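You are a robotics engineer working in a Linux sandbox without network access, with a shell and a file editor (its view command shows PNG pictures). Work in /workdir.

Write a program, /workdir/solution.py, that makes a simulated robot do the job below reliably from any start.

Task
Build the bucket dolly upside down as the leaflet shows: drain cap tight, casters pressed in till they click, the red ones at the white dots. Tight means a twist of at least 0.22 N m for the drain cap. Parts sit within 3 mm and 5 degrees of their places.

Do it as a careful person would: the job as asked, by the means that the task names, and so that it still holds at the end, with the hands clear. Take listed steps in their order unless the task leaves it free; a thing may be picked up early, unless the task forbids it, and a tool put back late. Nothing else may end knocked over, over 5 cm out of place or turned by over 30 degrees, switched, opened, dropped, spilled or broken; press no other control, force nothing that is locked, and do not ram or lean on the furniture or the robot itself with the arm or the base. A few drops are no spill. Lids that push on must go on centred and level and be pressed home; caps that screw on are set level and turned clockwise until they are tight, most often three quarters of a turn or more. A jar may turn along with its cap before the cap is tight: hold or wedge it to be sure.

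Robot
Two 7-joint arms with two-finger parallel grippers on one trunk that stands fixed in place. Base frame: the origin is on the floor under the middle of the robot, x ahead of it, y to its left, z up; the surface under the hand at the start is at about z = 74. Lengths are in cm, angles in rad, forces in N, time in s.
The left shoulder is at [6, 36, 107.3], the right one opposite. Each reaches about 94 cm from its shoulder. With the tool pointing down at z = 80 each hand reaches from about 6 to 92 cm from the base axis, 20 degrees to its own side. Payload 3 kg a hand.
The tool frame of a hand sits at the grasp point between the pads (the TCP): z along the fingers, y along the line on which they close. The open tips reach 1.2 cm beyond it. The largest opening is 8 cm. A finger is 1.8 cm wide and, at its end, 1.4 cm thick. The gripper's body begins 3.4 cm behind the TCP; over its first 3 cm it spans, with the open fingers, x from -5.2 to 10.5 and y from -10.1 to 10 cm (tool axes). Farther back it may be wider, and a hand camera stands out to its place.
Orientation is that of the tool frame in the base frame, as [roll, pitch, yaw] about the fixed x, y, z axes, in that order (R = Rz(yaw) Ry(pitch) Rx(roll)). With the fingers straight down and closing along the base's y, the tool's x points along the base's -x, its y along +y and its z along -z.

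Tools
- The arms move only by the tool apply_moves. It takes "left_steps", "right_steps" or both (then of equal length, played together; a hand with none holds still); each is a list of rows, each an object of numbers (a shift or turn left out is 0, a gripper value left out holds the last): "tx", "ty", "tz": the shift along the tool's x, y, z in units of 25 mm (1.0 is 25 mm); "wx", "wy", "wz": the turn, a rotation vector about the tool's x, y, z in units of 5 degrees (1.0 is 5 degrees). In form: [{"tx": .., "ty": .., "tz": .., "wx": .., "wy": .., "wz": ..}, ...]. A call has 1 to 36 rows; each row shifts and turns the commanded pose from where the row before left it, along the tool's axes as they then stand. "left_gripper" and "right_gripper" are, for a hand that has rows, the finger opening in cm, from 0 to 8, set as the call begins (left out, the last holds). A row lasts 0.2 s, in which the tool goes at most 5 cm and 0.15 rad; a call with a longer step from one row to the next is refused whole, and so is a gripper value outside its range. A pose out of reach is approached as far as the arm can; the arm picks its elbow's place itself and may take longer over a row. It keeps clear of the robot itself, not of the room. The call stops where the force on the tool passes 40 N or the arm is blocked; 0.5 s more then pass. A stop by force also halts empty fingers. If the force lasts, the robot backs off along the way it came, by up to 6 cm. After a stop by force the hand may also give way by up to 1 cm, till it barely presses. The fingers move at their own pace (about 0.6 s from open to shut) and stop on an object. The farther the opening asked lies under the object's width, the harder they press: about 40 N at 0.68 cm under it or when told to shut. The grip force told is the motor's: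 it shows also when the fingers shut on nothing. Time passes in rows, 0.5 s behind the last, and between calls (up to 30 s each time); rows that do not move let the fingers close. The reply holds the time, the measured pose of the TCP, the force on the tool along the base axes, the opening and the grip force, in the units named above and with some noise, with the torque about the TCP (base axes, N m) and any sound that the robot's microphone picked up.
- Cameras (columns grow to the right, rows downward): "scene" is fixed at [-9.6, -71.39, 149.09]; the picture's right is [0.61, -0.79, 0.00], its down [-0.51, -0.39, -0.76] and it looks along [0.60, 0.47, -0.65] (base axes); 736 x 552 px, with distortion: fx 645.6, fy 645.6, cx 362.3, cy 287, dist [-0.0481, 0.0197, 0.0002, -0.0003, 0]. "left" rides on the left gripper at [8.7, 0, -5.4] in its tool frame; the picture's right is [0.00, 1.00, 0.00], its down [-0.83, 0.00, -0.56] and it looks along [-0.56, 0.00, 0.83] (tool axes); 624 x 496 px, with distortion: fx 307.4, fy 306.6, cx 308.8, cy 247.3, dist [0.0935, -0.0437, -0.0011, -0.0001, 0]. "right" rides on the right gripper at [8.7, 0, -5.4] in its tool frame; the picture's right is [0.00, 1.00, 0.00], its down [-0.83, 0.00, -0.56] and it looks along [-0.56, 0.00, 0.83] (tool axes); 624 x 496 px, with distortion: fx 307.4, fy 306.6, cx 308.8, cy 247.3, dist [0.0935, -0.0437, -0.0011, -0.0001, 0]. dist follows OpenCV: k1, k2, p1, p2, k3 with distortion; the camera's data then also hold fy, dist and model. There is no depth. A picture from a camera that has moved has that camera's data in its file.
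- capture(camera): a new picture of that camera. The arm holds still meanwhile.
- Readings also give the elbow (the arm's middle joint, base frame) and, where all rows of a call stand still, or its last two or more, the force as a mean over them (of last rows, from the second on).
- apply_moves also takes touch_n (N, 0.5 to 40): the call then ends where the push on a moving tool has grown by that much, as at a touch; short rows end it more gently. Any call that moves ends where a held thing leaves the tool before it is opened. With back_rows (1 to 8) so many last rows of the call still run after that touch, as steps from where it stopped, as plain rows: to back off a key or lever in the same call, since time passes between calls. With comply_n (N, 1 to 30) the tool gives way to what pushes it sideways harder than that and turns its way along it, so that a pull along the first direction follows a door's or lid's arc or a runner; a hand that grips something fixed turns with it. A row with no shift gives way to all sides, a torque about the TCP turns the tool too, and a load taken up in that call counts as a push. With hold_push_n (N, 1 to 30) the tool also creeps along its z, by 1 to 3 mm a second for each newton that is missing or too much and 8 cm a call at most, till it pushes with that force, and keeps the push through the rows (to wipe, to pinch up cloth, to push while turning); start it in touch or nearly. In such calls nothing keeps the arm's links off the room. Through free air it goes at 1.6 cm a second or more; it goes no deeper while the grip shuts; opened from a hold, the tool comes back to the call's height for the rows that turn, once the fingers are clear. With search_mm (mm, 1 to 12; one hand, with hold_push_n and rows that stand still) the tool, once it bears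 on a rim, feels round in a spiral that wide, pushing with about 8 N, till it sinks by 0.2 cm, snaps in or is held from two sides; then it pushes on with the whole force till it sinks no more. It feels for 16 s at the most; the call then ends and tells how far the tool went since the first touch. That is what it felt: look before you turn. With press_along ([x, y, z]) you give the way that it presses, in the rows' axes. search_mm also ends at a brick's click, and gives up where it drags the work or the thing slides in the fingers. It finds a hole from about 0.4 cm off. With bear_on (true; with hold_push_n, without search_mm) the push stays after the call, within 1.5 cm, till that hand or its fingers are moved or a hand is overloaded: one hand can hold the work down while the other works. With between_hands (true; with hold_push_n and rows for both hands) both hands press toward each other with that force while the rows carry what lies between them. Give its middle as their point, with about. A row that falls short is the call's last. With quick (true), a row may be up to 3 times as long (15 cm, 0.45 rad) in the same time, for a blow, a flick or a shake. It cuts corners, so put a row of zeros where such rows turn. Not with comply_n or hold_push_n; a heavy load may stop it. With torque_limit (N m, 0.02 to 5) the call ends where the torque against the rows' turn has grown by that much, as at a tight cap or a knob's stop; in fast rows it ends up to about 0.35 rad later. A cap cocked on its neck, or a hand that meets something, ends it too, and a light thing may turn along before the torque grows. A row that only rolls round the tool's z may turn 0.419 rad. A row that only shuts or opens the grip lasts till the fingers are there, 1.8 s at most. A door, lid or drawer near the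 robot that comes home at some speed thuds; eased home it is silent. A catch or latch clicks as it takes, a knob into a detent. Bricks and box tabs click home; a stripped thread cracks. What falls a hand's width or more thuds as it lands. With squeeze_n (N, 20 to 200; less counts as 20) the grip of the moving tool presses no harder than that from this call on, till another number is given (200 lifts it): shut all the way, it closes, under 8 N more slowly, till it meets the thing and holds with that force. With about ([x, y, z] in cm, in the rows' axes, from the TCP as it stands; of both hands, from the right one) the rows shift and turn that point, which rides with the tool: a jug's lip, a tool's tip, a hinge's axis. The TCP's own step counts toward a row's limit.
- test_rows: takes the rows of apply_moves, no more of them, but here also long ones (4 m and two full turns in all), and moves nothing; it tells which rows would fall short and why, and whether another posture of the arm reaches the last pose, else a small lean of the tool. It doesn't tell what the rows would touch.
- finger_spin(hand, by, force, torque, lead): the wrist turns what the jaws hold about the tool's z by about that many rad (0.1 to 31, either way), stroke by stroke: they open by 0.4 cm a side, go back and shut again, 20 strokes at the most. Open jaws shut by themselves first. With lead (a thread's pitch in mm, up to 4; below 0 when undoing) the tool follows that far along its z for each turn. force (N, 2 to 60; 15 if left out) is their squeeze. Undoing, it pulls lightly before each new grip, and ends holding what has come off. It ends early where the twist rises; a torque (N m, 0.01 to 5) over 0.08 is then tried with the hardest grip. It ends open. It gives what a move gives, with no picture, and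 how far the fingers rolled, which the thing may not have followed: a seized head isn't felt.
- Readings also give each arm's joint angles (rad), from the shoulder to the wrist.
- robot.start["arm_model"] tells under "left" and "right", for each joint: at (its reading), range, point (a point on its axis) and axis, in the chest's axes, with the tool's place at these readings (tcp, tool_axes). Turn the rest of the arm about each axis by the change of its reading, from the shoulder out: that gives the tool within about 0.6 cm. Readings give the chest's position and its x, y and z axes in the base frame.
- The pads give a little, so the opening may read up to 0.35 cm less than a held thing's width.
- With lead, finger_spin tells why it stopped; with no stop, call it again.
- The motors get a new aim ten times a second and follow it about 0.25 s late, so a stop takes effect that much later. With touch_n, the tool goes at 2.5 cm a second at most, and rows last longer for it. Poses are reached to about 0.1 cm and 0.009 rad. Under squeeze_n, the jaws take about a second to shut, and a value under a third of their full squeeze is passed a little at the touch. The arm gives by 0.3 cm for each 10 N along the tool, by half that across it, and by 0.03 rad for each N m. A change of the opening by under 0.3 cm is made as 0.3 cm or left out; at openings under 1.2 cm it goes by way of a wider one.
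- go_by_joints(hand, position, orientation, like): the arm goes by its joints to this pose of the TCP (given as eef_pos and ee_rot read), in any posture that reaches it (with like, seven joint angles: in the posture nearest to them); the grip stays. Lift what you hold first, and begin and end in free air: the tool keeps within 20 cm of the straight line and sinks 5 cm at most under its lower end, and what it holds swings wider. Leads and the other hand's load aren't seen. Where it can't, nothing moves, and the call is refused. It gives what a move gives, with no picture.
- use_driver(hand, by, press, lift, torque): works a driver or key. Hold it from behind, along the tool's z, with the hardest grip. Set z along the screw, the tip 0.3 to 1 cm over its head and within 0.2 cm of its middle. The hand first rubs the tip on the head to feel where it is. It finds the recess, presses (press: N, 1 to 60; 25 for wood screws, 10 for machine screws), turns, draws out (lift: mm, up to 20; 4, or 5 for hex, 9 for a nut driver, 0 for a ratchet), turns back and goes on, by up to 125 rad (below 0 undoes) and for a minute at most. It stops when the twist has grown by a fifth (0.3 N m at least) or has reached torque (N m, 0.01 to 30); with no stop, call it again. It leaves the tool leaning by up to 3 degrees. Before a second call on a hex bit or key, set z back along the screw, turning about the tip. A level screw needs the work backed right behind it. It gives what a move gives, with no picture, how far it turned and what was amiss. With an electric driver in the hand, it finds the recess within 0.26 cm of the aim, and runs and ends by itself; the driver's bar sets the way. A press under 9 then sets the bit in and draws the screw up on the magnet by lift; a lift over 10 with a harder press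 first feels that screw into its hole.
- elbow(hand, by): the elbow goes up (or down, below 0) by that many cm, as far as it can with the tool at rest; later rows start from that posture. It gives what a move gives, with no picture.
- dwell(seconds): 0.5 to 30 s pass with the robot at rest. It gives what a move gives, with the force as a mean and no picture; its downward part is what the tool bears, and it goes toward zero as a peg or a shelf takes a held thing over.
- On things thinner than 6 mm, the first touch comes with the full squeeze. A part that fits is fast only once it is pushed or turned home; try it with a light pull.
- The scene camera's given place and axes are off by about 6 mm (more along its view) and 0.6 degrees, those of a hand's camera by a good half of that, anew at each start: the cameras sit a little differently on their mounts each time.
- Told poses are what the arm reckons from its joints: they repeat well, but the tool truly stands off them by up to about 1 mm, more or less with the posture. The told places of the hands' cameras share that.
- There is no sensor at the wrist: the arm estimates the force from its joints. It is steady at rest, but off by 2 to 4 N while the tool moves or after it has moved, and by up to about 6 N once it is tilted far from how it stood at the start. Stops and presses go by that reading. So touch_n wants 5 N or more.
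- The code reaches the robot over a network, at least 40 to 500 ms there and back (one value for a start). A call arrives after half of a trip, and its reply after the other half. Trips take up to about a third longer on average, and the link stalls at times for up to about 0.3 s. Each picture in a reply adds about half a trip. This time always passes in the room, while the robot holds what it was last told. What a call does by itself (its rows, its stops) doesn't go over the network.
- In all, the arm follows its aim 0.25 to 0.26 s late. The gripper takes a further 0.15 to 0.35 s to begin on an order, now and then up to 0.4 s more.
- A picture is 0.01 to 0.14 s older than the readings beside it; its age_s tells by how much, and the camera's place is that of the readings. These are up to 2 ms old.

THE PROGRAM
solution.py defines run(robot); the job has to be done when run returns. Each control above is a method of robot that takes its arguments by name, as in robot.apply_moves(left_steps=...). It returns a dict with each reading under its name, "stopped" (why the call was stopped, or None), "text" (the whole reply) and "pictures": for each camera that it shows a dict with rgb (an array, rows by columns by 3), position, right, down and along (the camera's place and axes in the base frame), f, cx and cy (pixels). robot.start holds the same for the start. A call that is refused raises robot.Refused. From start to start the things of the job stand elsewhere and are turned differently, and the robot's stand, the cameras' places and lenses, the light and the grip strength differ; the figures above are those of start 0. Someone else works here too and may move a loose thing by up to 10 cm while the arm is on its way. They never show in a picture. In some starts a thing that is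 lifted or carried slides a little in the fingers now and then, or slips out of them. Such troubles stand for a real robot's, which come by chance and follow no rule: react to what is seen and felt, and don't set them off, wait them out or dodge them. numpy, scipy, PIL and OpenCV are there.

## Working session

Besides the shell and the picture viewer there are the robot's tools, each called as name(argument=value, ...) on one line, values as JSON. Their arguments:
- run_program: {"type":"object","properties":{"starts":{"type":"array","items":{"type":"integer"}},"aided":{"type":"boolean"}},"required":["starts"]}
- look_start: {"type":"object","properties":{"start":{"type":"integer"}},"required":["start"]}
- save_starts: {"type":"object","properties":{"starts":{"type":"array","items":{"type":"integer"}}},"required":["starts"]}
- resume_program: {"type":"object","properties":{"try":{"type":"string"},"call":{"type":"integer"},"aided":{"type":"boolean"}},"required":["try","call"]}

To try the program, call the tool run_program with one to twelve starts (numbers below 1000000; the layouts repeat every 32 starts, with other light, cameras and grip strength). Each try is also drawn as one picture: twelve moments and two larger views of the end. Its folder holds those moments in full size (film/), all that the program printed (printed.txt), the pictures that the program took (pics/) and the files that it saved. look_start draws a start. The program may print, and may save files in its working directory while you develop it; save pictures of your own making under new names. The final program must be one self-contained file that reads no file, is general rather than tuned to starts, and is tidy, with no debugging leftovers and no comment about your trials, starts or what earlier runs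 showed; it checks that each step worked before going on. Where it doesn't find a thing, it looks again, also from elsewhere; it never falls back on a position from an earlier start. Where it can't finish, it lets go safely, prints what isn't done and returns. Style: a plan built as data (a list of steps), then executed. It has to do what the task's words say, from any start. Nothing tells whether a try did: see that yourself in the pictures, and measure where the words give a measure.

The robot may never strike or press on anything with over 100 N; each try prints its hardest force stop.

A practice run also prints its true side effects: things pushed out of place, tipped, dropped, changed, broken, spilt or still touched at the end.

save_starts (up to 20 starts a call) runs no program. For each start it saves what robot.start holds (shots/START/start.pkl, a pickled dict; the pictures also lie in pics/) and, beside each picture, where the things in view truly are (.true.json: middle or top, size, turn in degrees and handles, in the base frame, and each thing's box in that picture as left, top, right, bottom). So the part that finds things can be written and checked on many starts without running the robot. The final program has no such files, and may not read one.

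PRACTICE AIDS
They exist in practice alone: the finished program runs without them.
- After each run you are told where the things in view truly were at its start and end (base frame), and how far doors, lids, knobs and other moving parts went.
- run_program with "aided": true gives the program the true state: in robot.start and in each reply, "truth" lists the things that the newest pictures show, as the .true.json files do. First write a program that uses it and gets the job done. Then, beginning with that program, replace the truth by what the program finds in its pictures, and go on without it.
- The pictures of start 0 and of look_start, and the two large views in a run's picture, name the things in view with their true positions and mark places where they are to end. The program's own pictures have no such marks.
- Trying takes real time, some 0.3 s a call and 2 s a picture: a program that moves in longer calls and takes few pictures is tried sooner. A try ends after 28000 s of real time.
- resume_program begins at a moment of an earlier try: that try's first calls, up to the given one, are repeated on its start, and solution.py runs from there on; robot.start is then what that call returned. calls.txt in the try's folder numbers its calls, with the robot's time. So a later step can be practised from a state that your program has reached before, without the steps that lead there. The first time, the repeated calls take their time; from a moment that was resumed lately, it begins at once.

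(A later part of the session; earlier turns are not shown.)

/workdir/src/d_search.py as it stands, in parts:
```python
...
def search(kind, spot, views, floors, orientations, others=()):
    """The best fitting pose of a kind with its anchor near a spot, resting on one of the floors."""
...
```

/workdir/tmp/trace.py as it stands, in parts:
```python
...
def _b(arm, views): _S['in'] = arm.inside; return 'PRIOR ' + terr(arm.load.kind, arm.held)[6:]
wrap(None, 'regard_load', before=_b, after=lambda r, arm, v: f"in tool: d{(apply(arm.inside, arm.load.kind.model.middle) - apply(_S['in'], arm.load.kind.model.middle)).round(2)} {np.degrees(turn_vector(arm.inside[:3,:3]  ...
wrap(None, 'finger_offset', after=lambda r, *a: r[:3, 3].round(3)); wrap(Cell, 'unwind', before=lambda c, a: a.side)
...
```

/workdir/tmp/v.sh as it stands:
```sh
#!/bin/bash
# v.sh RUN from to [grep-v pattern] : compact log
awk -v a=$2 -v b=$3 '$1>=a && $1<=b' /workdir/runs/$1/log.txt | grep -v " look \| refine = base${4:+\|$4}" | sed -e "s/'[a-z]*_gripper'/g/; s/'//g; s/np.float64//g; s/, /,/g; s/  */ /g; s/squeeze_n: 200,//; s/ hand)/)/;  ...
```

resume_program(try="020_start2", call=116, aided=true)

```text
start 2: the program ran to its end; ended at 384 s after 21 calls; force stops 0; side effects: none; picture: runs/021_start2/film.png
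truly, at the start (base frame, cm): rubber bumper middle [50.3, -41.0, 74.8], turned 49.0 degrees; caster sleeve middle [52.3, -25.8, 75.5], turned 85.0 degrees; rubber bumper middle [52.2, -54.4, 74.8], turned -65.0 degrees; caster sleeve middle [47.4, -30.5, 75.5], turned 95.0 degrees; rubber bumper middle [69.6, -51.3, 74.8], turned 0.0 degrees; caster sleeve middle [57.7, -38.2, 75.5], turned 147.0 degrees; rubber bumper middle [61.4, -47.9, 74.8], turned -25.0 degrees; caster sleeve middle [59.8, -56.5, 75.5], turned -57.0 degrees; rubber bumper middle [69.4, -37.8, 74.8], turned 1.0 degrees; caster sleeve middle [78.9, -34.2, 75.5], turned 102.0 degrees; drain strainer middle [85.7, -26.1, 75.2], turned -177.0 degrees; drain gasket middle [90.6, -28.9, 74.4], turned 104.0 degrees; plain caster middle [47.2, 28.4, 75.5], turned 180.0 degrees; plain caster middle [64.0, 29.2, 78.8], turned -90.0 degrees; braked caster middle [51.2, 14.0, 76.8], turned 8.0 degrees; braked caster middle [70.6, 33.4, 78.3], turned -73.0 degrees
truly, at the end (base frame, cm): rubber bumper middle [50.3, -41.0, 74.8], turned 49.0 degrees; caster sleeve middle [52.3, -25.8, 75.5], turned 85.0 degrees; rubber bumper middle [52.2, -54.4, 74.8], turned -65.0 degrees; caster sleeve middle [47.4, -30.5, 75.5], turned 95.0 degrees; rubber bumper middle [69.6, -51.3, 74.8], turned 0.0 degrees; caster sleeve middle [57.7, -38.2, 75.5], turned 147.0 degrees; rubber bumper middle [61.4, -47.9, 74.8], turned -25.0 degrees; caster sleeve middle [59.8, -56.5, 75.5], turned -57.0 degrees; rubber bumper middle [69.4, -37.8, 74.8], turned 1.0 degrees; caster sleeve middle [78.9, -34.2, 75.5], turned 102.0 degrees; drain strainer middle [63.0, -5.9, 79.2], turned -90.0 degrees; drain gasket middle [63.1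, -6.0, 77.8], turned 73.0 degrees; plain caster middle [47.2, 28.4, 75.5], turned 180.0 degrees; plain caster middle [64.0, 29.2, 78.8], turned -90.0 degrees; braked caster middle [51.2, 14.0, 76.8], turned 8.0 degrees; braked caster middle [70.6, 33.4, 78.3], turned -73.0 degrees
```

```bash
cd /workdir && W=170 tmp/v.sh 021_start2 0 999
```

```text
 123 . r1 p[62.06,-4.5,88.02] F[1.2,0.9,1.1] Mz-0.08 w2.07 t348.4 
 124 . r8 {g: 3.5} p[63.02,-5.9,83.33] F[1.0,-0.6,-0.1] Mz-0.07 w3.48 t351.0 q[0.2,0.6,0.3,1.8,-0.3,0.7,-0.9] 
 125 . r1 p[62.89,-5.81,83.27] F[1.6,1.1,-0.9] Mz-0.08 w3.48 t352.2 
 126 . r1 p[62.99,-5.93,83.29] F[1.9,1.4,-0.2] Mz-0.04 w3.48 t353.4 
 127 TRUTH drain gasket [63.0,-5.9,79.2] tilt 19 yaw 73.0
 128 . r31 {touch_n: 10} p[62.96,-5.85,81.0] F[1.4,1.6,0.2] Mz-0.1 w3.48 t359.1 stopped in row 20 (right): TOUCH 
 129 . r15 {touch_n: 10} p[62.99,-5.9,80.99] F[2.2,0.2,0.4] Mz-0.05 w3.48 t361.1 stopped in row 5 (right): TOUCH 
 130 TRUTH drain gasket [63.0,-5.9,79.2] tilt 18 yaw 73.0
 131 . r3 p[63.0,-5.92,80.94] F[-0.4,-1.7,5.6] Mz-0.03 w3.48 t363.6 q[0.2,0.7,0.3,1.8,-0.3,0.7,-0.9] 
 132 TRUTH drain gasket [63.0,-5.9,79.2] tilt 17 yaw 73.0
 133 . r3 p[62.97,-5.93,80.88] F[-2.8,-3.1,11.0] Mz-0.06 w3.48 t365.9 q[0.2,0.7,0.3,1.8,-0.3,0.7,-0.9] 
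 134 TRUTH drain gasket [63.0,-5.9,79.1] tilt 16 yaw 73.0
 135 . r3 p[63.06,-5.96,80.62] F[-0.6,-2.9,12.2] Mz-0.18 w3.48 t368.3 q[0.2,0.7,0.3,1.8,-0.3,0.7,-0.9] 
 136 TRUTH drain gasket [63.1,-6.0,77.8] tilt 0 yaw 73.0
 137 . r1 p[62.99,-5.97,82.76] F[1.3,-0.5,-0.4] Mz-0.17 w3.48 t370.2 
 138 . r8 {g: 3.5} p[62.8,-5.85,83.27] F[1.5,0.0,0.8] Mz-0.17 w3.48 t372.8 q[0.0,0.7,0.5,1.8,-0.4,0.7,-1.8] 
 139 TRUTH drain gasket [63.1,-6.0,77.8] tilt 0 yaw 73.0
 140 . r31 {touch_n: 10} p[62.81,-5.74,79.34] F[1.9,-0.5,1.3] Mz-0.04 w3.48 t380.7 stopped in row 31 (right): TOUCH 
 141 TRUTH drain gasket [63.1,-6.0,77.8] tilt 0 yaw 73.0
 142 . r2 p[62.77,-5.82,85.3] F[1.7,0.0,-0.6] Mz-0.15 w3.48 t382.8 
 143 TRUTH drain gasket [63.1,-6.0,77.8] tilt 0 yaw 73.0
```

```bash
cd /workdir && for f in runs/01[6-9]_start*/log.txt runs/020_start*/log.txt; do echo $f; grep -h -A4 "regard_load: PRIOR d" $f | grep "PRIOR\|in tool" | sed 's/ *regard_load//; s/in tool://; s/d\[0. 0. 0.\] \[0. 0. 0.\]//' | paste - - | awk '{print}' | python3 -c "
import sys,re
for l in sys.stdin:
    m=re.search(r'd\[(.*?)\]',l)
    if not m: continue
    d=[float(x) for x in m.group(1).split(',')]
    if max(abs(x) for x in d)>0.27 or '= ' in l and l.strip()[-1]==']': print('  ',l.strip()[:150])
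"; done; grep -c "left the tool" runs/0{16,17,18,19,20}_*/log.txt
```

```text
runs/016_start0/log.txt
runs/017_start0/log.txt
runs/017_start1/log.txt
runs/017_start2/log.txt
runs/018_start0/log.txt
runs/019_start0/log.txt
runs/019_start1/log.txt
runs/019_start2/log.txt
runs/019_start3/log.txt
runs/020_start0/log.txt
runs/020_start1/log.txt
   206: PRIOR d[0.05, -0.12, 0.42] tilt1 yaw-137.0	 206 =
   421: PRIOR d[-0.53, 0.39, -0.01] tilt31 yaw-33.0	 421 =
   467: PRIOR d[-0.6, 0.34, 0.4] tilt29 yaw-33.0	 467 =
runs/020_start2/log.txt
runs/020_start3/log.txt
   466: PRIOR d[-0.07, 0.07, -0.09] tilt46 yaw2.0	 466 =  d[-0.31 -0.    0.01] [ 0.  -4.2  0. ]
runs/016_start0/log.txt:0
runs/017_start0/log.txt:0
runs/017_start1/log.txt:0
runs/017_start2/log.txt:0
runs/018_start0/log.txt:0
runs/019_start0/log.txt:0
runs/019_start1/log.txt:2
runs/019_start2/log.txt:0
runs/019_start3/log.txt:2
runs/020_start0/log.txt:0
runs/020_start1/log.txt:0
runs/020_start2/log.txt:0
runs/020_start3/log.txt:2
```

```bash
cd /workdir && cat src/c_vision.py
```

```text
# ------------------------------------------------------------------ pictures

# For each material the ramps (0, 1, 1, 0) of its log brightness, red over green and green over blue,
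# all against the table's.
ANY, GREY = (-9, -8, 8, 9), (-0.14, -0.07, 0.07, 0.14)
STUFFS = {
    "green": (ANY, (-9, -8, -0.4, -0.2), ANY),
    "wood": (ANY, (0.1, 0.18, 0.36, 0.46), (0.12, 0.24, 0.6, 0.8)),
    "red": (ANY, (0.4, 0.7, 8, 9), (-0.6, -0.4, 0.15, 0.3)),
    "orange": (ANY, (0.33, 0.48, 8, 9), (0.12, 0.3, 8, 9)),
    "yellow": (ANY, (-0.05, 0.05, 0.35, 0.5), (0.6, 0.85, 8, 9)),
    "black": ((-9, -8, -0.95, -0.5), (-0.3, -0.1, 0.15, 0.5), (-0.3, -0.15, 0.1, 0.25)),
    "white": ((-0.25, 0.2, 8, 9), GREY, GREY),
    "steel": ((-2, -1.2, -0.3, 0.1), GREY, GREY),
    "tyre": ((-1.2, -0.8, -0.1, 0.15), (-0.14, -0.07, 0.04, 0.12), (-0.2, -0.12, -0.04, -0.005)),
    "paper": ((-0.4, -0.1, 8, 9), (-0.01, 0.015, 0.07, 0.12), (-0.01, 0.02, 0.1, 0.16)),
}


class View:
    """A hand camera's picture, undistorted, with its edge maps and the fingers masked."""

    def __init__(self, picture, hand, tool, opening, correction, table, neutral=None):
        self.hand, self.tool = hand, tool
        self.told = pose(picture["position"], Rotation.from_matrix(
            np.stack([picture["right"], picture["down"], picture["along"]], 1)).as_matrix())
        self.focal = np.array([picture["f"], picture.get("fy", picture["f"])], float)
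        self.centre = np.array([picture["cx"], picture["cy"]], float)
        self.correct(correction)
        K = np.array([[self.focal[0], 0, self.centre[0]], [0, self.focal[1], self.centre[1]], [0, 0, 1]])
        height, width = picture["rgb"].shape[:2]
        maps = cv2.initUndistortRectifyMap(K, np.array(picture.get("dist", np.zeros(5)), float), None, K,
                                           (width, height), cv2.CV_32FC1)
        rgb = cv2.remap(np.asarray(picture["rgb"], np.float32), *maps, cv2.INTER_CUBIC, borderMode=cv2.BORDER_REPLICATE)
        self.clear = ((maps[0] > 3) & (maps[0] < width - 4) & (maps[1] > 3) & (maps[1] < height - 4)).astype(np.uint8)
        self.clear[:3] = self.clear[-3:] = self.clear[:, :3] = self.clear[:, -3:] = 0
        self.clear &= 1 - self.cover(finger_model(opening), tool, 5)
        smooth = cv2.GaussianBlur(rgb.clip(0, 255), (0, 0), 0.7)
        self.du, self.dv = (packed(cv2.Scharr(smooth, -1, *d, scale=1 / 32)) for d in ((1, 0), (0, 1)))
        self.noise = max(0.7, float(np.median(np.linalg.norm(unpacked(self.du[::3, ::3]), axis=2))))
        r, g, b = np.moveaxis(np.log(smooth + 4), 2, 0)
        tones = np.stack([(r + g + b) / 3, r - g, g - b], -1)
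        self.neutral = self.table_tone(tones, table, neutral)
        self.tones = (tones - self.neutral).astype(np.float16)
        self.grains, self.stuffs = {}, {}

    def table_tone(self, image, table, otherwise):
        """The bare table's tone, against which colours are told."""
        spots = np.stack(np.meshgrid(np.arange(42, 84.0), np.arange(-55, 45.0), [table]), -1).reshape(-1, 3)
        tones = sample(image, self.pixels(spots[self.shows(spots)]))
        tones = tones[(tones[:, 0] > 4.2) & (np.abs(tones[:, 1:]).max(1) < 0.16)]
        if otherwise is not None and len(tones) < 500:
            return otherwise
        return np.median(tones if len(tones) else image.reshape(-1, 3), 0)

    def stuff(self, name):
        """How much each pixel looks like a material, from 0 to 1."""
        if name not in self.stuffs:
            tones = self.tones.astype(np.float32)
            tones = cv2.GaussianBlur(tones, (0, 0), 1.2) if name in ("tyre", "paper") else tones
            self.stuffs[name] = packed(self.clear * np.prod(
                [np.interp(tones[..., i], ramp, (0, 1, 1, 0)) for i, ramp in enumerate(STUFFS[name])], 0))
        return self.stuffs[name]

    def correct(self, correction):
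        self.camera = self.told @ correction
        self.eye = self.camera[:3, 3]

    def local(self, points):
        return (np.asarray(points, float) - self.eye) @ self.camera[:3, :3]

    def pixels(self, points):
        p = self.local(points)
        return p[..., :2] / np.maximum(p[..., 2:], 0.5) * self.focal + self.centre

    def scale(self, point):
        """Pixels per cm at a point."""
        return self.focal[0] / max(self.local(point)[2], 0.5)

    def rays(self, pixels):
        flat = (np.asarray(pixels, float) - self.centre) / self.focal
        return unit(np.concatenate([flat, np.ones(flat.shape[:-1] + (1,))], -1) @ self.camera[:3, :3].T)

    def at_height(self, pixels, height):
        way = self.rays(pixels)
        return self.eye + way * (height - self.eye[2]) / np.minimum(way[..., 2:], -0.05)

    def cover(self, model, T, grow=0):
        """A mask of the pixels that the hulls of a model's solids take."""
        mask = np.zeros_like(self.clear)
        for solid in model.solids:
            corners = self.pixels(apply(T @ solid.frame, solid.hull())).clip(-5000, 5000)
            cv2.fillConvexPoly(mask, cv2.convexHull(np.round(corners).astype(np.int32)), 1)
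        return cv2.dilate(mask, np.ones((2 * grow + 1,) * 2, np.uint8))

    def shows(self, points, mask=None):
        return sample(self.clear if mask is None else mask, self.pixels(points), cv2.INTER_NEAREST) > 0

    def grain(self, blur):
        """The edges' directions as doubled angles, about 1 long on a sharp edge and 0 where there is none."""
        if blur not in self.grains:
            if blur:
                self.grains[blur] = packed(cv2.GaussianBlur(unpacked(self.grain(0)), (0, 0), blur) * np.hypot(1, blur / 1.2))
            else:
                du, dv = (d - 0.8 * cv2.GaussianBlur(d, (0, 0), 3) for d in map(unpacked, (self.du, self.dv)))
                uu, vv, uv = (np.einsum("ijk,ijk->ij", a, b) for a, b in ((du, du), (dv, dv), (du, dv)))
                level = uu + vv + 0.5 * cv2.GaussianBlur(uu + vv, (0, 0), 2.5) + (2.5 * self.noise) ** 2
                self.grains[0] = packed(np.stack([uu - vv, 2 * uv], -1) * (1.3 * self.clear / level)[..., None])
        return self.grains[blur]


def packed(image):
    """An image in fixed point numbers, which take half the memory."""
    return np.round(image * 200).astype(np.int16)


def unpacked(values):
    return values * np.float32(1 / 200) if values.dtype == np.int16 else values


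def sample(image, pixels, how=cv2.INTER_LINEAR):
    """An image's values at pixels of any shape, 0 outside it."""
    flat = np.asarray(pixels, np.float32).reshape(-1, 2)
    padded = np.zeros((-(-(len(flat) + 1) // 256) * 256, 2), np.float32)
    padded[:len(flat)] = flat.clip(-9999, 9999)
    values = cv2.remap(image, padded.reshape(-1, 256, 2), None, how).reshape((len(padded),) + image.shape[2:])
    return unpacked(values[:len(flat)]).reshape(np.shape(pixels)[:-1] + image.shape[2:])


# ------------------------------------------------------------------ fitting models to edges

def seen_edges(model, T, view, others=()):
    """The model's edge points that the view can show: places, pixels, normals in the picture, weights."""
    points, tangents, weights = model.outline(apply(inverse(T), view.eye))
    points, tangents = apply(T, points), tangents @ T[:3, :3].T
    keep = view.shows(points) | (model is PADS)
    for other, where in others:
        back = inverse(where)
        keep[keep] = ~other.hides(apply(back, points[keep]), apply(back, view.eye))
    points, tangents = points[keep], tangents[keep]
    pixels = view.pixels(points)
    along = view.pixels(points + 0.01 * tangents) - pixels
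    stretch = np.linalg.norm(along, axis=1) / 0.01 / view.focal[0] * view.local(points)[:, 2]
    along = unit(along)
    return points, pixels, np.stack([-along[:, 1], along[:, 0]], 1), weights[keep] * np.minimum(stretch, 1)


def edge_offsets(model, T, view, reach, others=()):
    """For each edge point: its place, the pixels to the nearest strong edge, their change per cm, a weight."""
    points, pixels, normals, weights = seen_edges(model, T, view, others)
    steps = np.arange(-reach - 1, reach + 1.01, 0.5)
    line = pixels[:, None] + steps[None, :, None] * normals[:, None]
    du, dv = sample(view.du, line), sample(view.dv, line)
    nu, nv = normals[:, 0, None, None], normals[:, 1, None, None]
    across, lengthwise = np.linalg.norm(du * nu + dv * nv, axis=2), np.linalg.norm(dv * nu - du * nv, axis=2)
    before, here, after = across[:, :-2], across[:, 1:-1], across[:, 2:]
    peaks = (here >= before) & (here > after) & (lengthwise[:, 1:-1] < 0.6 * here) & (here > 1.5 * view.noise)
    merit = peaks * np.sqrt(here) * np.exp(-0.5 * (steps[1:-1] / (0.6 * reach)) ** 2)
    pick = np.arange(len(points)), merit.argmax(1)
    offsets = steps[1:-1][pick[1]] + 0.25 * (after - before)[pick] / np.maximum((2 * here - before - after)[pick], 1e-6)
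    weights = weights * peaks[pick] * here[pick] / (here[pick] + 5 * view.noise)
    p = view.local(points)
    slope = normals * view.focal / p[:, 2:]
    slope = np.c_[slope, -np.sum(slope * p[:, :2], 1) / p[:, 2]] @ view.camera[:3, :3].T
    return points, np.where(weights > 0, offsets, 0), slope, weights


def robust(offsets, reach):
    return 1 / (1 + (offsets / max(0.6, 0.35 * reach)) ** 2) ** 2


def solve_edges(rows, offsets, weights, reach, stiffness, drift):
    """Robust least squares for a step; stiffness pulls the total (drift + step) back to zero."""
    step = np.zeros(rows.shape[1])
    for _ in range(4):
        w = 0.25 * weights * robust(offsets - rows @ step, reach)
        step = np.linalg.solve((rows.T * w) @ rows + np.diag(stiffness + 1e-3), (rows.T * w) @ offsets - stiffness * drift)
    return step


def stepped(T, step, pivot):
    R = turn(step[3:])
    return pose(pivot + R @ (T[:3, 3] - pivot) + step[:3], R @ T[:3, :3])


FREE = (3, 3, 3, 0.5, 0.5, 0.5)
LEVEL = (3, 3, 0.5, 1e-4, 1e-4, 0.5)
SEATED = (3, 3, 0.01, 1e-4, 1e-4, 0.5)


def fit(model, T, views, spread=FREE, reaches=(5, 3, 2, 1.5), others=(), axes=np.eye(3)):
    """Moves a pose till the model's edges lie on the pictures' edges.

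    The spread is how far it may be off: three shifts along the axes and three turns about them.
    """
    stiffness, drift = 1 / np.array(spread, float) ** 2, np.zeros(6)
    for reach in reaches:
        points, offsets, slopes, weights = (np.concatenate(column) for column in zip(
            *(edge_offsets(model, T, view, reach, others) for view in views)))
        pivot = apply(T, model.middle)
        rows = np.c_[slopes @ axes, np.cross(points - pivot, slopes) @ axes]
        step = solve_edges(rows, offsets, weights, reach, stiffness, drift)
        T, drift = stepped(T, np.r_[axes @ step[:3], axes @ step[3:]], pivot), drift + step
    return T


def support(model, T, views, others=(), blur=0):
    """How well the pictures' edges bear out a pose, from 0 to about 1; edges of one direction alone count little."""
    hit, whole = np.zeros((2, 2, 2))
    for view in views:
        _, pixels, normals, weights = seen_edges(model, T, view, others)
        merits = np.sum(sample(view.grain(blur), pixels) * doubled(normals), 1)
        normals = unit(np.c_[normals, np.zeros(len(normals))] @ view.camera[:2, :3].T)
        hit += (normals.T * weights * merits) @ normals
        whole += (normals.T * weights) @ normals
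    weak, strong = np.sort(np.linalg.eigvals(np.linalg.solve(whole + 5 * np.eye(2), hit)).real)
    return 0.7 * weak + 0.3 * strong


def doubled(normals):
    return np.stack([normals[..., 0] ** 2 - normals[..., 1] ** 2, 2 * normals[..., 0] * normals[..., 1]], -1)


def calibrate(model, poses, views, correction):
    """Fits a level thing's pose together with the error of the camera's mount; gives both.

    It begins from the poses at which each view by itself shows the thing.
    """
    stiffness = 1 / np.array(SEATED + (0.3, 0.3, 0.3, 0.006, 0.006, 0.006)) ** 2
    T, drift = poses[0], np.r_[np.zeros(6), correction[:3, 3], turn_vector(correction[:3, :3])]
    for reach in (20, 5, 4, 3, 2, 1.5, 1.5):
        pivot, found = apply(T, model.middle), []
        for view, own_pose in zip(views, poses):
            view.correct(correction)
            seen, offsets, slopes, weights = edge_offsets(model, own_pose, view, min(reach, 5))
            points = apply(T @ inverse(own_pose), seen)
            own = -slopes @ view.camera[:3, :3]
            found.append((np.c_[slopes, np.cross(points - pivot, slopes), own, np.cross(view.local(points), own)],
                          offsets + np.sum(slopes * (seen - points), 1), weights))
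        step = solve_edges(*(np.concatenate(column) for column in zip(*found)), reach, stiffness, drift)
        T, drift = stepped(T, step[:6], pivot), drift + step
        poses, correction = [T] * len(views), correction @ pose(step[6:9], turn(step[9:]))
    for view in views:
        view.correct(correction)
    return T, correction


def finger_offset(views):
    """Where the calibrated views, taken with open fingers, show these to be in the tool's frame."""
    shift = np.zeros(3)
    for reach in (8, 8, 5, 3, 2, 1.5):
        found = [edge_offsets(PADS, view.tool @ pose(shift), view, reach) for view in views]
        slopes = np.concatenate([edges[2] @ view.tool[:3, :3] for edges, view in zip(found, views)])
        offsets, weights = (np.concatenate([edges[i] for edges in found]) for i in (1, 3))
        shift = shift + solve_edges(slopes, offsets, weights, reach, np.full(3, 25.0), shift)
    return pose(shift)
```

```bash
cd /workdir && W=190 tmp/v.sh 020_start1 200 213; echo ...; W=190 tmp/v.sh 020_start1 412 428;  echo ...; W=190 tmp/v.sh 020_start1 463 472; echo ...;  W=190 tmp/v.sh 020_start1 505 545 "touch_n: 7"
```

```text
 200 refine = bumper r0.71 [77.79,-33.41,74.05] up[-0.0,-0.0,1.0] yaw-2.4 TRUTH d[0.09,-0.11,0.01] tilt0 yaw-178.0 moved [-0.08 0.08 0.05] [ 0. -0. -0.]
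 200 locate = True bumper r0.69 [77.82,-33.4,74.0] up[0.0,-0.0,1.0] yaw-2.4 TRUTH d[0.12,-0.1,-0.04] tilt0 yaw-178.0
 200 sighted = True
 200 take: 
 201 . r4 {g: 2.45} p[77.77,-35.5,77.32] F[0.3,-0.3,-0.9] Mz0.06 w2.45 t502.3 q[0.0,0.9,-0.1,1.4,0.1,0.8,0.0] 
 202 . r6 {touch_n: 8} p[77.83,-35.49,75.77] F[0.4,0.6,-1.9] Mz0.04 w2.45 t504.3 
 203 . r1 {g: 0.0} p[77.82,-35.47,75.79] F[0.8,0.3,-1.3] Mz-0.02 w1.01 t505.9 
 203 enter: 
 204 . r8 {touch_n: 20} p[77.85,-35.53,78.72] F[0.6,0.8,-1.7] Mz0.02 w1.01 t508.2 
 205 . r17 p[48.49,11.38,89.52] F[1.8,-0.5,-1.6] Mz0.08 w0.98 t512.8 q[0.6,0.5,0.2,1.9,-0.2,0.8,0.2] 
 206 regard_load: PRIOR d[0.05,-0.12,0.42] tilt1 yaw-137.0
 206 regard_load = in tool: d[0. 0. 0.] [0. 0. 0.]
 206 refit = [58.09,3.85,74.0] up[-0.0,-0.0,1.0] yaw-3.0 s0.81
 206 aim = [48.48,11.22,79.33] up[0.0,0.0,-1.0] yaw-138.0
 207 . r5 p[48.49,11.32,82.59] F[1.3,-1.0,0.2] Mz0.06 w0.98 t515.4 q[0.6,0.6,0.2,1.9,-0.2,0.7,0.2] 
 208 . r24 {touch_n: 7} p[48.57,11.3,81.4] F[1.8,0.0,-0.9] Mz0.09 w0.98 t518.7 stopped in row 13 (right): TOUCH 
 209 . r1 p[48.58,11.32,81.52] F[1.8,0.3,-1.1] Mz0.11 w0.98 t519.7 
 210 . r1 {g: 2.45} p[48.58,11.32,81.52] F[1.7,0.4,-0.8] Mz0.11 w2.48 t520.9 
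 211 . r5 p[48.56,11.26,85.02] F[1.1,-0.1,-1.1] Mz-0.06 w2.48 t522.7 q[0.6,0.6,0.2,1.9,-0.2,0.7,0.2] 
 212 . r3 p[48.52,19.26,87.97] F[0.3,0.8,0.0] Mz0.11 w2.48 t524.2 q[0.7,0.7,0.2,1.6,-0.2,0.9,0.3] 
 213 refit = [58.12,3.86,74.0] up[-0.0,-0.0,1.0] yaw-3.1 s0.88
 213 snug r0.66 moved [-0.01 -0.02 0. ] yaw -0.0 TRUTH d[0.09,-0.1,0.01] tilt0 yaw-145.0 PRIOR d[0.1,-0.09,0.01] ti
 213 seated = True
 213 carry_out: ===== bumper over socket 4 real 570s cpu 89s
 213 sighted: bumper at [ 60.8 -27.5 74.8] right cost 1.9 w1.15/2.45 lean 0,0 -> base [46.2 -3.9 77.4]
...
 412 . l17 {g: 4.3} p[48.98,39.07,87.05] F[0.8,3.0,0.2] Mz0.26 w4.34 t921.0 q[0.0,0.1,0.1,2.5,-0.9,0.8,-0.8] 
 414 . l3 {g: 4.3} p[49.1,31.02,87.12] F[1.1,2.6,0.6] Mz0.37 w4.34 t923.1 q[0.1,0.1,0.2,2.5,-0.8,0.8,-0.7] 
 415 refine = grey caster r0.46 [49.22,41.04,74.71] up[-0.01,-0.51,0.86] yaw90.6 TRUTH d[0.17,0.67,0.38] tilt0 yaw-90.0 moved [ 0.09 -0.16 0. ] [-1.6 -0.6 0.4]
 415 locate = True grey caster r0.46 [49.22,41.04,74.71] up[-0.01,-0.51,0.86] yaw90.6 TRUTH d[0.17,0.67,0.38] tilt0 yaw-90.0
 415 sighted = True
 415 take: 
 416 . l5 {g: 4.3} p[49.06,39.03,85.45] F[1.4,2.7,1.4] Mz0.26 w4.34 t925.7 q[0.0,0.1,0.0,2.5,-0.9,0.7,-0.7] 
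 417 . l15 {touch_n: 8} p[49.1,39.04,81.06] F[1.3,1.0,2.0] Mz0.23 w4.34 t929.5 
 418 . l1 {g: 0.0} p[49.11,39.04,81.07] F[1.2,0.8,2.0] Mz0.22 w2.76 t931.2 
 418 enter: 
 419 . l8 {touch_n: 20} p[49.11,39.04,84.07] F[0.3,2.7,-1.2] Mz0.08 w2.76 t933.6 
 420 . l16 p[73.85,0.98,91.03] F[1.0,0.5,-0.1] Mz0.06 w2.76 t937.9 q[0.3,0.9,0.2,1.2,-0.2,1.1,-0.0] 
 421 regard_load: PRIOR d[-0.53,0.39,-0.01] tilt31 yaw-33.0
 421 refine = grey caster r0.17 [75.12,0.19,84.71] up[0.0,-0.0,1.0] yaw146.7 TRUTH d[-0.53,0.38,0.16] tilt31 yaw-33.0 moved [ 0. -0. 0.17] [ 0. 0. -0.]
 421 refine = grey caster r0.18 [75.06,0.23,85.04] up[-0.02,0.02,1.0] yaw146.7 TRUTH d[-0.7,0.5,0.44] tilt31 yaw-33.0 moved [-0.06 0.04 0.49] [-0.9 -1.5 -0. ]
 421 regard_load = in tool: d[0. 0. 0.] [0. 0. 0.]
 421 refit = [58.19,3.92,74.0] up[-0.0,-0.0,1.0] yaw-3.1 s0.63
 421 aim = [71.17,3.93,85.08] up[0.0,0.0,-1.0] yaw146.9
 422 . l5 p[71.08,4.01,88.42] F[1.1,0.1,0.1] Mz0.25 w2.76 t940.3 q[0.3,0.8,0.2,1.4,-0.2,1.0,-0.0] 
 423 . l1 p[71.16,3.93,88.41] F[0.0,0.7,0.2] Mz0.21 w2.76 t941.3 
 424 . l1 p[71.04,3.93,88.49] F[0.4,1.4,-0.7] Mz0.1 w2.76 t942.3 
 425 . l25 {touch_n: 7} p[71.05,3.93,87.54] F[0.5,1.2,1.3] Mz0.17 w2.76 t945.2 stopped in row 10 (left): TOUCH 
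 426 . l18 {touch_n: 7} p[71.04,3.95,87.54] F[1.0,0.8,0.4] Mz0.11 w2.76 t946.9 stopped in row 5 (left): TOUCH 
 427 . l3 p[71.27,3.87,88.1] F[0.7,0.0,-1.5] Mz0.13 w2.76 t948.3 q[0.3,0.8,0.2,1.4,-0.2,1.0,-0.0] 
 428 . l22 {touch_n: 7} p[71.26,3.9,87.6] F[1.2,-0.6,0.9] Mz0.14 w2.76 t950.5 stopped in row 7 (left): TOUCH 
...
 463 . l23 {touch_n: 7} p[71.24,3.73,87.65] F[0.6,1.1,1.4] Mz0.21 w2.76 t1013.7 stopped in row 8 (left): TOUCH 
 464 . l19 {touch_n: 7} p[71.24,3.73,87.65] F[0.5,1.0,1.4] Mz0.21 w2.76 t1015.3 stopped in row 4 (left): TOUCH 
 465 . l4 p[71.2,3.72,89.57] F[1.6,0.4,-3.5] Mz0.09 w2.76 t1016.9 q[0.3,0.8,0.2,1.4,-0.2,1.0,-0.0] 
 466 . l2 p[73.87,1.04,91.04] F[0.1,1.3,-1.3] Mz0.21 w2.76 t1018.3 
 467 regard_load: PRIOR d[-0.6,0.34,0.4] tilt29 yaw-33.0
 467 refine = grey caster r0.15 [75.18,0.24,83.94] up[-0.0,0.0,1.0] yaw146.5 TRUTH d[-0.6,0.35,-0.23] tilt29 yaw-33.0 moved [ 0. 0.01 -0.63] [ 0. -0. -0.]
 467 refine = grey caster r0.20 [75.3,0.15,84.12] up[-0.07,0.05,1.0] yaw146.5 TRUTH d[-0.78,0.47,-0.17] tilt29 yaw-33.0 moved [ 0.12 -0.08 -0.45] [-2.7 -4. -0. ]
 467 regard_load = in tool: d[0. 0. 0.] [0. 0. 0.]
 467 refit = [58.19,3.93,74.0] up[-0.0,-0.0,1.0] yaw-3.1 s0.63
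 467 aim = [71.16,3.95,85.08] up[0.0,0.0,-1.0] yaw146.9
 468 . l5 p[71.08,3.97,88.5] F[0.7,-0.4,0.2] Mz0.11 w2.76 t1020.8 q[0.3,0.8,0.2,1.4,-0.2,1.0,-0.0] 
 469 . l25 {touch_n: 7} p[71.12,3.99,88.0] F[0.5,-0.2,1.8] Mz0.21 w2.76 t1023.1 stopped in row 8 (left): TOUCH 
 470 . l21 {touch_n: 7} p[71.16,3.96,88.0] F[0.5,-0.6,1.6] Mz0.31 w2.76 t1024.8 stopped in row 5 (left): TOUCH 
 471 . l3 p[71.15,3.97,88.51] F[1.0,0.1,-1.1] Mz0.24 w2.76 t1026.2 q[0.3,0.8,0.2,1.4,-0.2,1.0,-0.0] 
 472 . l25 {touch_n: 7} p[71.22,3.93,88.06] F[1.0,1.4,1.5] Mz0.2 w2.76 t1028.5 stopped in row 7 (left): TOUCH 
...
 505 . l23 {touch_n: 7} p[70.98,3.64,87.96] F[1.2,0.3,1.1] Mz0.28 w2.76 t1088.7 stopped in row 5 (left): TOUCH 
 506 . l4 p[71.22,3.63,88.55] F[1.3,0.4,-1.1] Mz0.1 w2.76 t1090.2 q[0.3,0.8,0.2,1.4,-0.2,1.0,-0.0] 
 507 . l25 {touch_n: 7} p[71.22,3.63,88.03] F[1.3,0.3,1.3] Mz0.22 w2.76 t1092.5 stopped in row 7 (left): TOUCH 
 508 . l21 {touch_n: 7} p[71.22,3.64,88.02] F[1.2,0.5,2.0] Mz0.3 w2.76 t1094.2 stopped in row 5 (left): TOUCH 
 509 . l4 p[71.22,3.66,89.98] F[0.5,0.5,-1.8] Mz0.14 w2.76 t1095.8 q[0.3,0.8,0.2,1.4,-0.2,1.0,-0.0] 
 509 MISHAP a grey caster does not go into its place
 510 . r0 {seconds: 1.5} p[56.03,-59.85,110.21] F[0.3,-0.9,-0.1] Mz0.11 w4.3 t1098.0 
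 510 put_away: 
 511 . l7 p[75.11,16.38,83.96] F[1.5,0.7,1.0] Mz0.35 w2.76 t1100.4 q[0.1,0.8,0.2,1.5,-0.2,0.9,-0.2] 
 512 . l23 {touch_n: 7} p[75.14,16.37,81.14] F[1.1,1.9,0.7] Mz0.15 w2.76 t1104.8 stopped in row 19 (left): TOUCH 
 513 . l9 {touch_n: 7} p[75.12,16.39,81.13] F[1.7,1.3,0.4] Mz0.11 w2.76 t1106.4 stopped in row 4 (left): TOUCH 
 514 . l1 {g: 4.06} p[75.12,16.39,81.13] F[1.7,1.3,0.4] Mz0.11 w4.06 t1107.7 
 515 . l5 p[75.1,16.41,84.57] F[0.7,-0.7,-0.7] Mz0.09 w4.06 t1109.5 q[0.1,0.8,0.2,1.5,-0.2,0.9,-0.2] 
 515 carry_out: ===== grey caster into socket 1 real 1421s cpu 111s
 515 sighted: grey caster at [75.4 16.3 79.1] left cost 3.0 w3.00/4.30 lean 0,0 -> base [72.4 3.2 78.6]
 516 . l4 {g: 4.3} p[75.08,16.42,87.24] F[1.3,0.8,0.5] Mz0.0 w4.38 t1111.7 q[0.1,0.8,0.2,1.5,-0.1,0.9,-0.2] 
 518 . l3 {g: 4.3} p[75.07,8.35,87.21] F[0.7,1.1,-0.5] Mz0.13 w4.38 t1113.7 q[0.3,0.8,0.2,1.3,-0.2,1.0,-0.1] 
 519 refine = grey caster r0.05 [76.02,16.63,73.86] up[0.02,-0.21,0.98] yaw156.3 TRUTH d[2.66,-1.02,1.84] tilt98 yaw151.0 moved [-0.41 1.04 -0.79] [12.6 0.5 8.7]
 519 locate = False grey caster r0.46 [76.43,15.59,74.65] up[-0.0,0.0,1.0] yaw147.0 TRUTH d[3.05,-0.91,2.59] tilt98 yaw151.0
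 519 sighted = False
 519 carry_out: ===== grey caster into socket 1 real 1424s cpu 112s
 519 seek: [(grey caster,1)]
 520 . l15 {g: 8.0} p[73.52,13.0,96.69] F[1.1,0.1,-0.6] Mz0.05 w7.94 t1118.6 q[0.3,0.7,0.0,1.4,0.3,1.2,1.2] 
 522 . l15 {g: 8.0} p[67.24,20.95,95.01] F[1.9,-0.7,0.2] Mz0.27 w7.94 t1123.0 q[0.1,0.4,0.1,1.9,-0.1,0.9,-0.2] 
 524 . l19 {g: 8.0} p[78.68,18.25,96.76] F[2.1,-0.1,0.5] Mz0.19 w7.94 t1128.1 q[-0.0,0.7,0.4,1.5,-0.5,0.9,-2.1] 
 525 find_all = grey caster [72. 17. 77.]r0.44
 525 examine: grey caster r0.44 [76.43,15.04,75.94] up[-0.87,0.48,-0.14] yaw152.2 TRUTH d[0.12,0.05,0.08] tilt98 yaw151.0
 526 . l4 {g: 8.0} p[72.12,17.16,87.9] F[1.6,-0.8,0.1] Mz0.24 w7.94 t1133.3 q[0.0,0.6,0.3,1.8,-0.6,0.7,-1.9] 
 528 . l19 {g: 8.0} p[70.14,18.49,87.75] F[1.6,-0.8,-0.5] Mz0.26 w7.94 t1138.5 q[0.2,0.6,0.1,1.8,-0.1,0.8,-0.2] 
 530 . l19 {g: 8.0} p[72.53,17.46,87.96] F[-0.9,-0.7,0.3] Mz0.28 w7.94 t1143.6 q[0.3,0.6,-0.1,1.7,0.4,0.8,1.5] 
 531 refine = grey caster r0.51 [76.44,15.08,76.04] up[-0.87,0.47,-0.15] yaw153.8 TRUTH d[0.12,0.07,0.15] tilt98 yaw151.0 moved [0.01 0.04 0.1 ] [-0. -0.5 0.3]
 531 examine = grey caster r0.50 [76.44,15.09,75.99] up[-0.87,0.47,-0.15] yaw153.9 TRUTH d[0.11,0.08,0.1] tilt98 yaw151.0
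 531 sighted: grey caster at [64.3 28.6 78.4] left cost 5.6 w3.00/4.30 lean 24,29 -> base [72.4 3.2 78.6]
 532 . l5 {g: 4.3} p[64.05,30.3,85.56] F[1.6,-3.0,0.0] Mz-0.01 w4.27 t1147.9 q[0.1,0.4,-0.1,2.1,0.8,0.7,1.1] 
 534 . l3 {g: 4.3} p[58.49,35.91,85.6] F[1.9,-1.9,-0.1] Mz0.16 w4.27 t1150.0 q[0.0,0.3,-0.1,2.3,0.8,0.7,1.0] 
 535 refine = grey caster r0.59 [64.84,24.31,76.92] up[-0.1,0.81,0.58] yaw97.5 TRUTH d[0.08,0.13,0.06] tilt55 yaw97.0 moved [-0.02 0.04 0.04] [-0.4 0.8 0.2]
 535 locate = True grey caster r0.59 [64.84,24.31,76.92] up[-0.1,0.81,0.58] yaw97.5 TRUTH d[0.08,0.13,0.06] tilt55 yaw97.0
 535 sighted = True
 535 take: 
 536 . l5 {g: 4.3} p[64.11,30.39,83.87] F[0.6,-1.2,1.0] Mz0.22 w4.27 t1152.9 q[0.1,0.5,-0.1,2.1,0.8,0.7,1.1] 
 537 . l15 {touch_n: 8} p[64.12,30.36,79.52] F[0.7,-2.1,0.1] Mz0.19 w4.27 t1156.7 
 538 . l1 {g: 0.0} p[64.12,30.35,79.51] F[1.2,-1.9,0.0] Mz0.17 w2.76 t1158.1 
 538 enter: 
 539 . l8 {touch_n: 20} p[64.07,30.37,82.56] F[0.7,-1.7,-2.8] Mz0.08 w2.76 t1160.4 
 540 . l32 p[69.46,-1.09,91.08] F[0.4,1.0,-2.1] Mz0.11 w2.76 t1167.9 q[0.3,0.8,0.3,1.4,-0.2,1.0,-1.0] 
 541 regard_load: PRIOR 
 541 refine = grey caster r0.30 [69.71,3.37,86.05] up[-0.02,-0.5,0.87] yaw-92.7 moved [ 0. 0. -0.12] [ 0. 0. -0.]
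 541 refine = grey caster r0.36 [69.71,3.36,86.01] up[-0.02,-0.48,0.87] yaw-92.6 moved [ 0. -0.01 -0.17] [-1. 0. -0.]
 541 regard_load = in tool: d[0. 0. 0.] [0. 0. 0.]
 541 refit = [58.24,3.92,74.0] up[-0.0,-0.0,1.0] yaw-3.7 s0.68
 541 aim = [72.31,1.56,85.1] up[-0.03,-0.5,-0.87] yaw86.3
 542 . l8 p[72.33,1.55,88.45] F[-0.8,-2.4,-1.4] Mz0.18 w2.76 t1171.2 q[-0.1,0.9,0.6,1.5,0.1,0.7,-1.4] 
 543 . l1 p[72.27,1.63,88.43] F[-0.3,-2.8,-1.5] Mz0.24 w2.76 t1172.2 
 544 . l24 {touch_n: 7} p[72.25,1.53,85.42] F[-0.3,-1.0,1.6] Mz0.11 w2.76 t1177.6 stopped in row 23 (left): TOUCH 
 545 . l1 {g: 4.3} p[72.25,1.52,85.41] F[0.5,-1.3,1.3] Mz0.1 w4.27 t1178.8 
```

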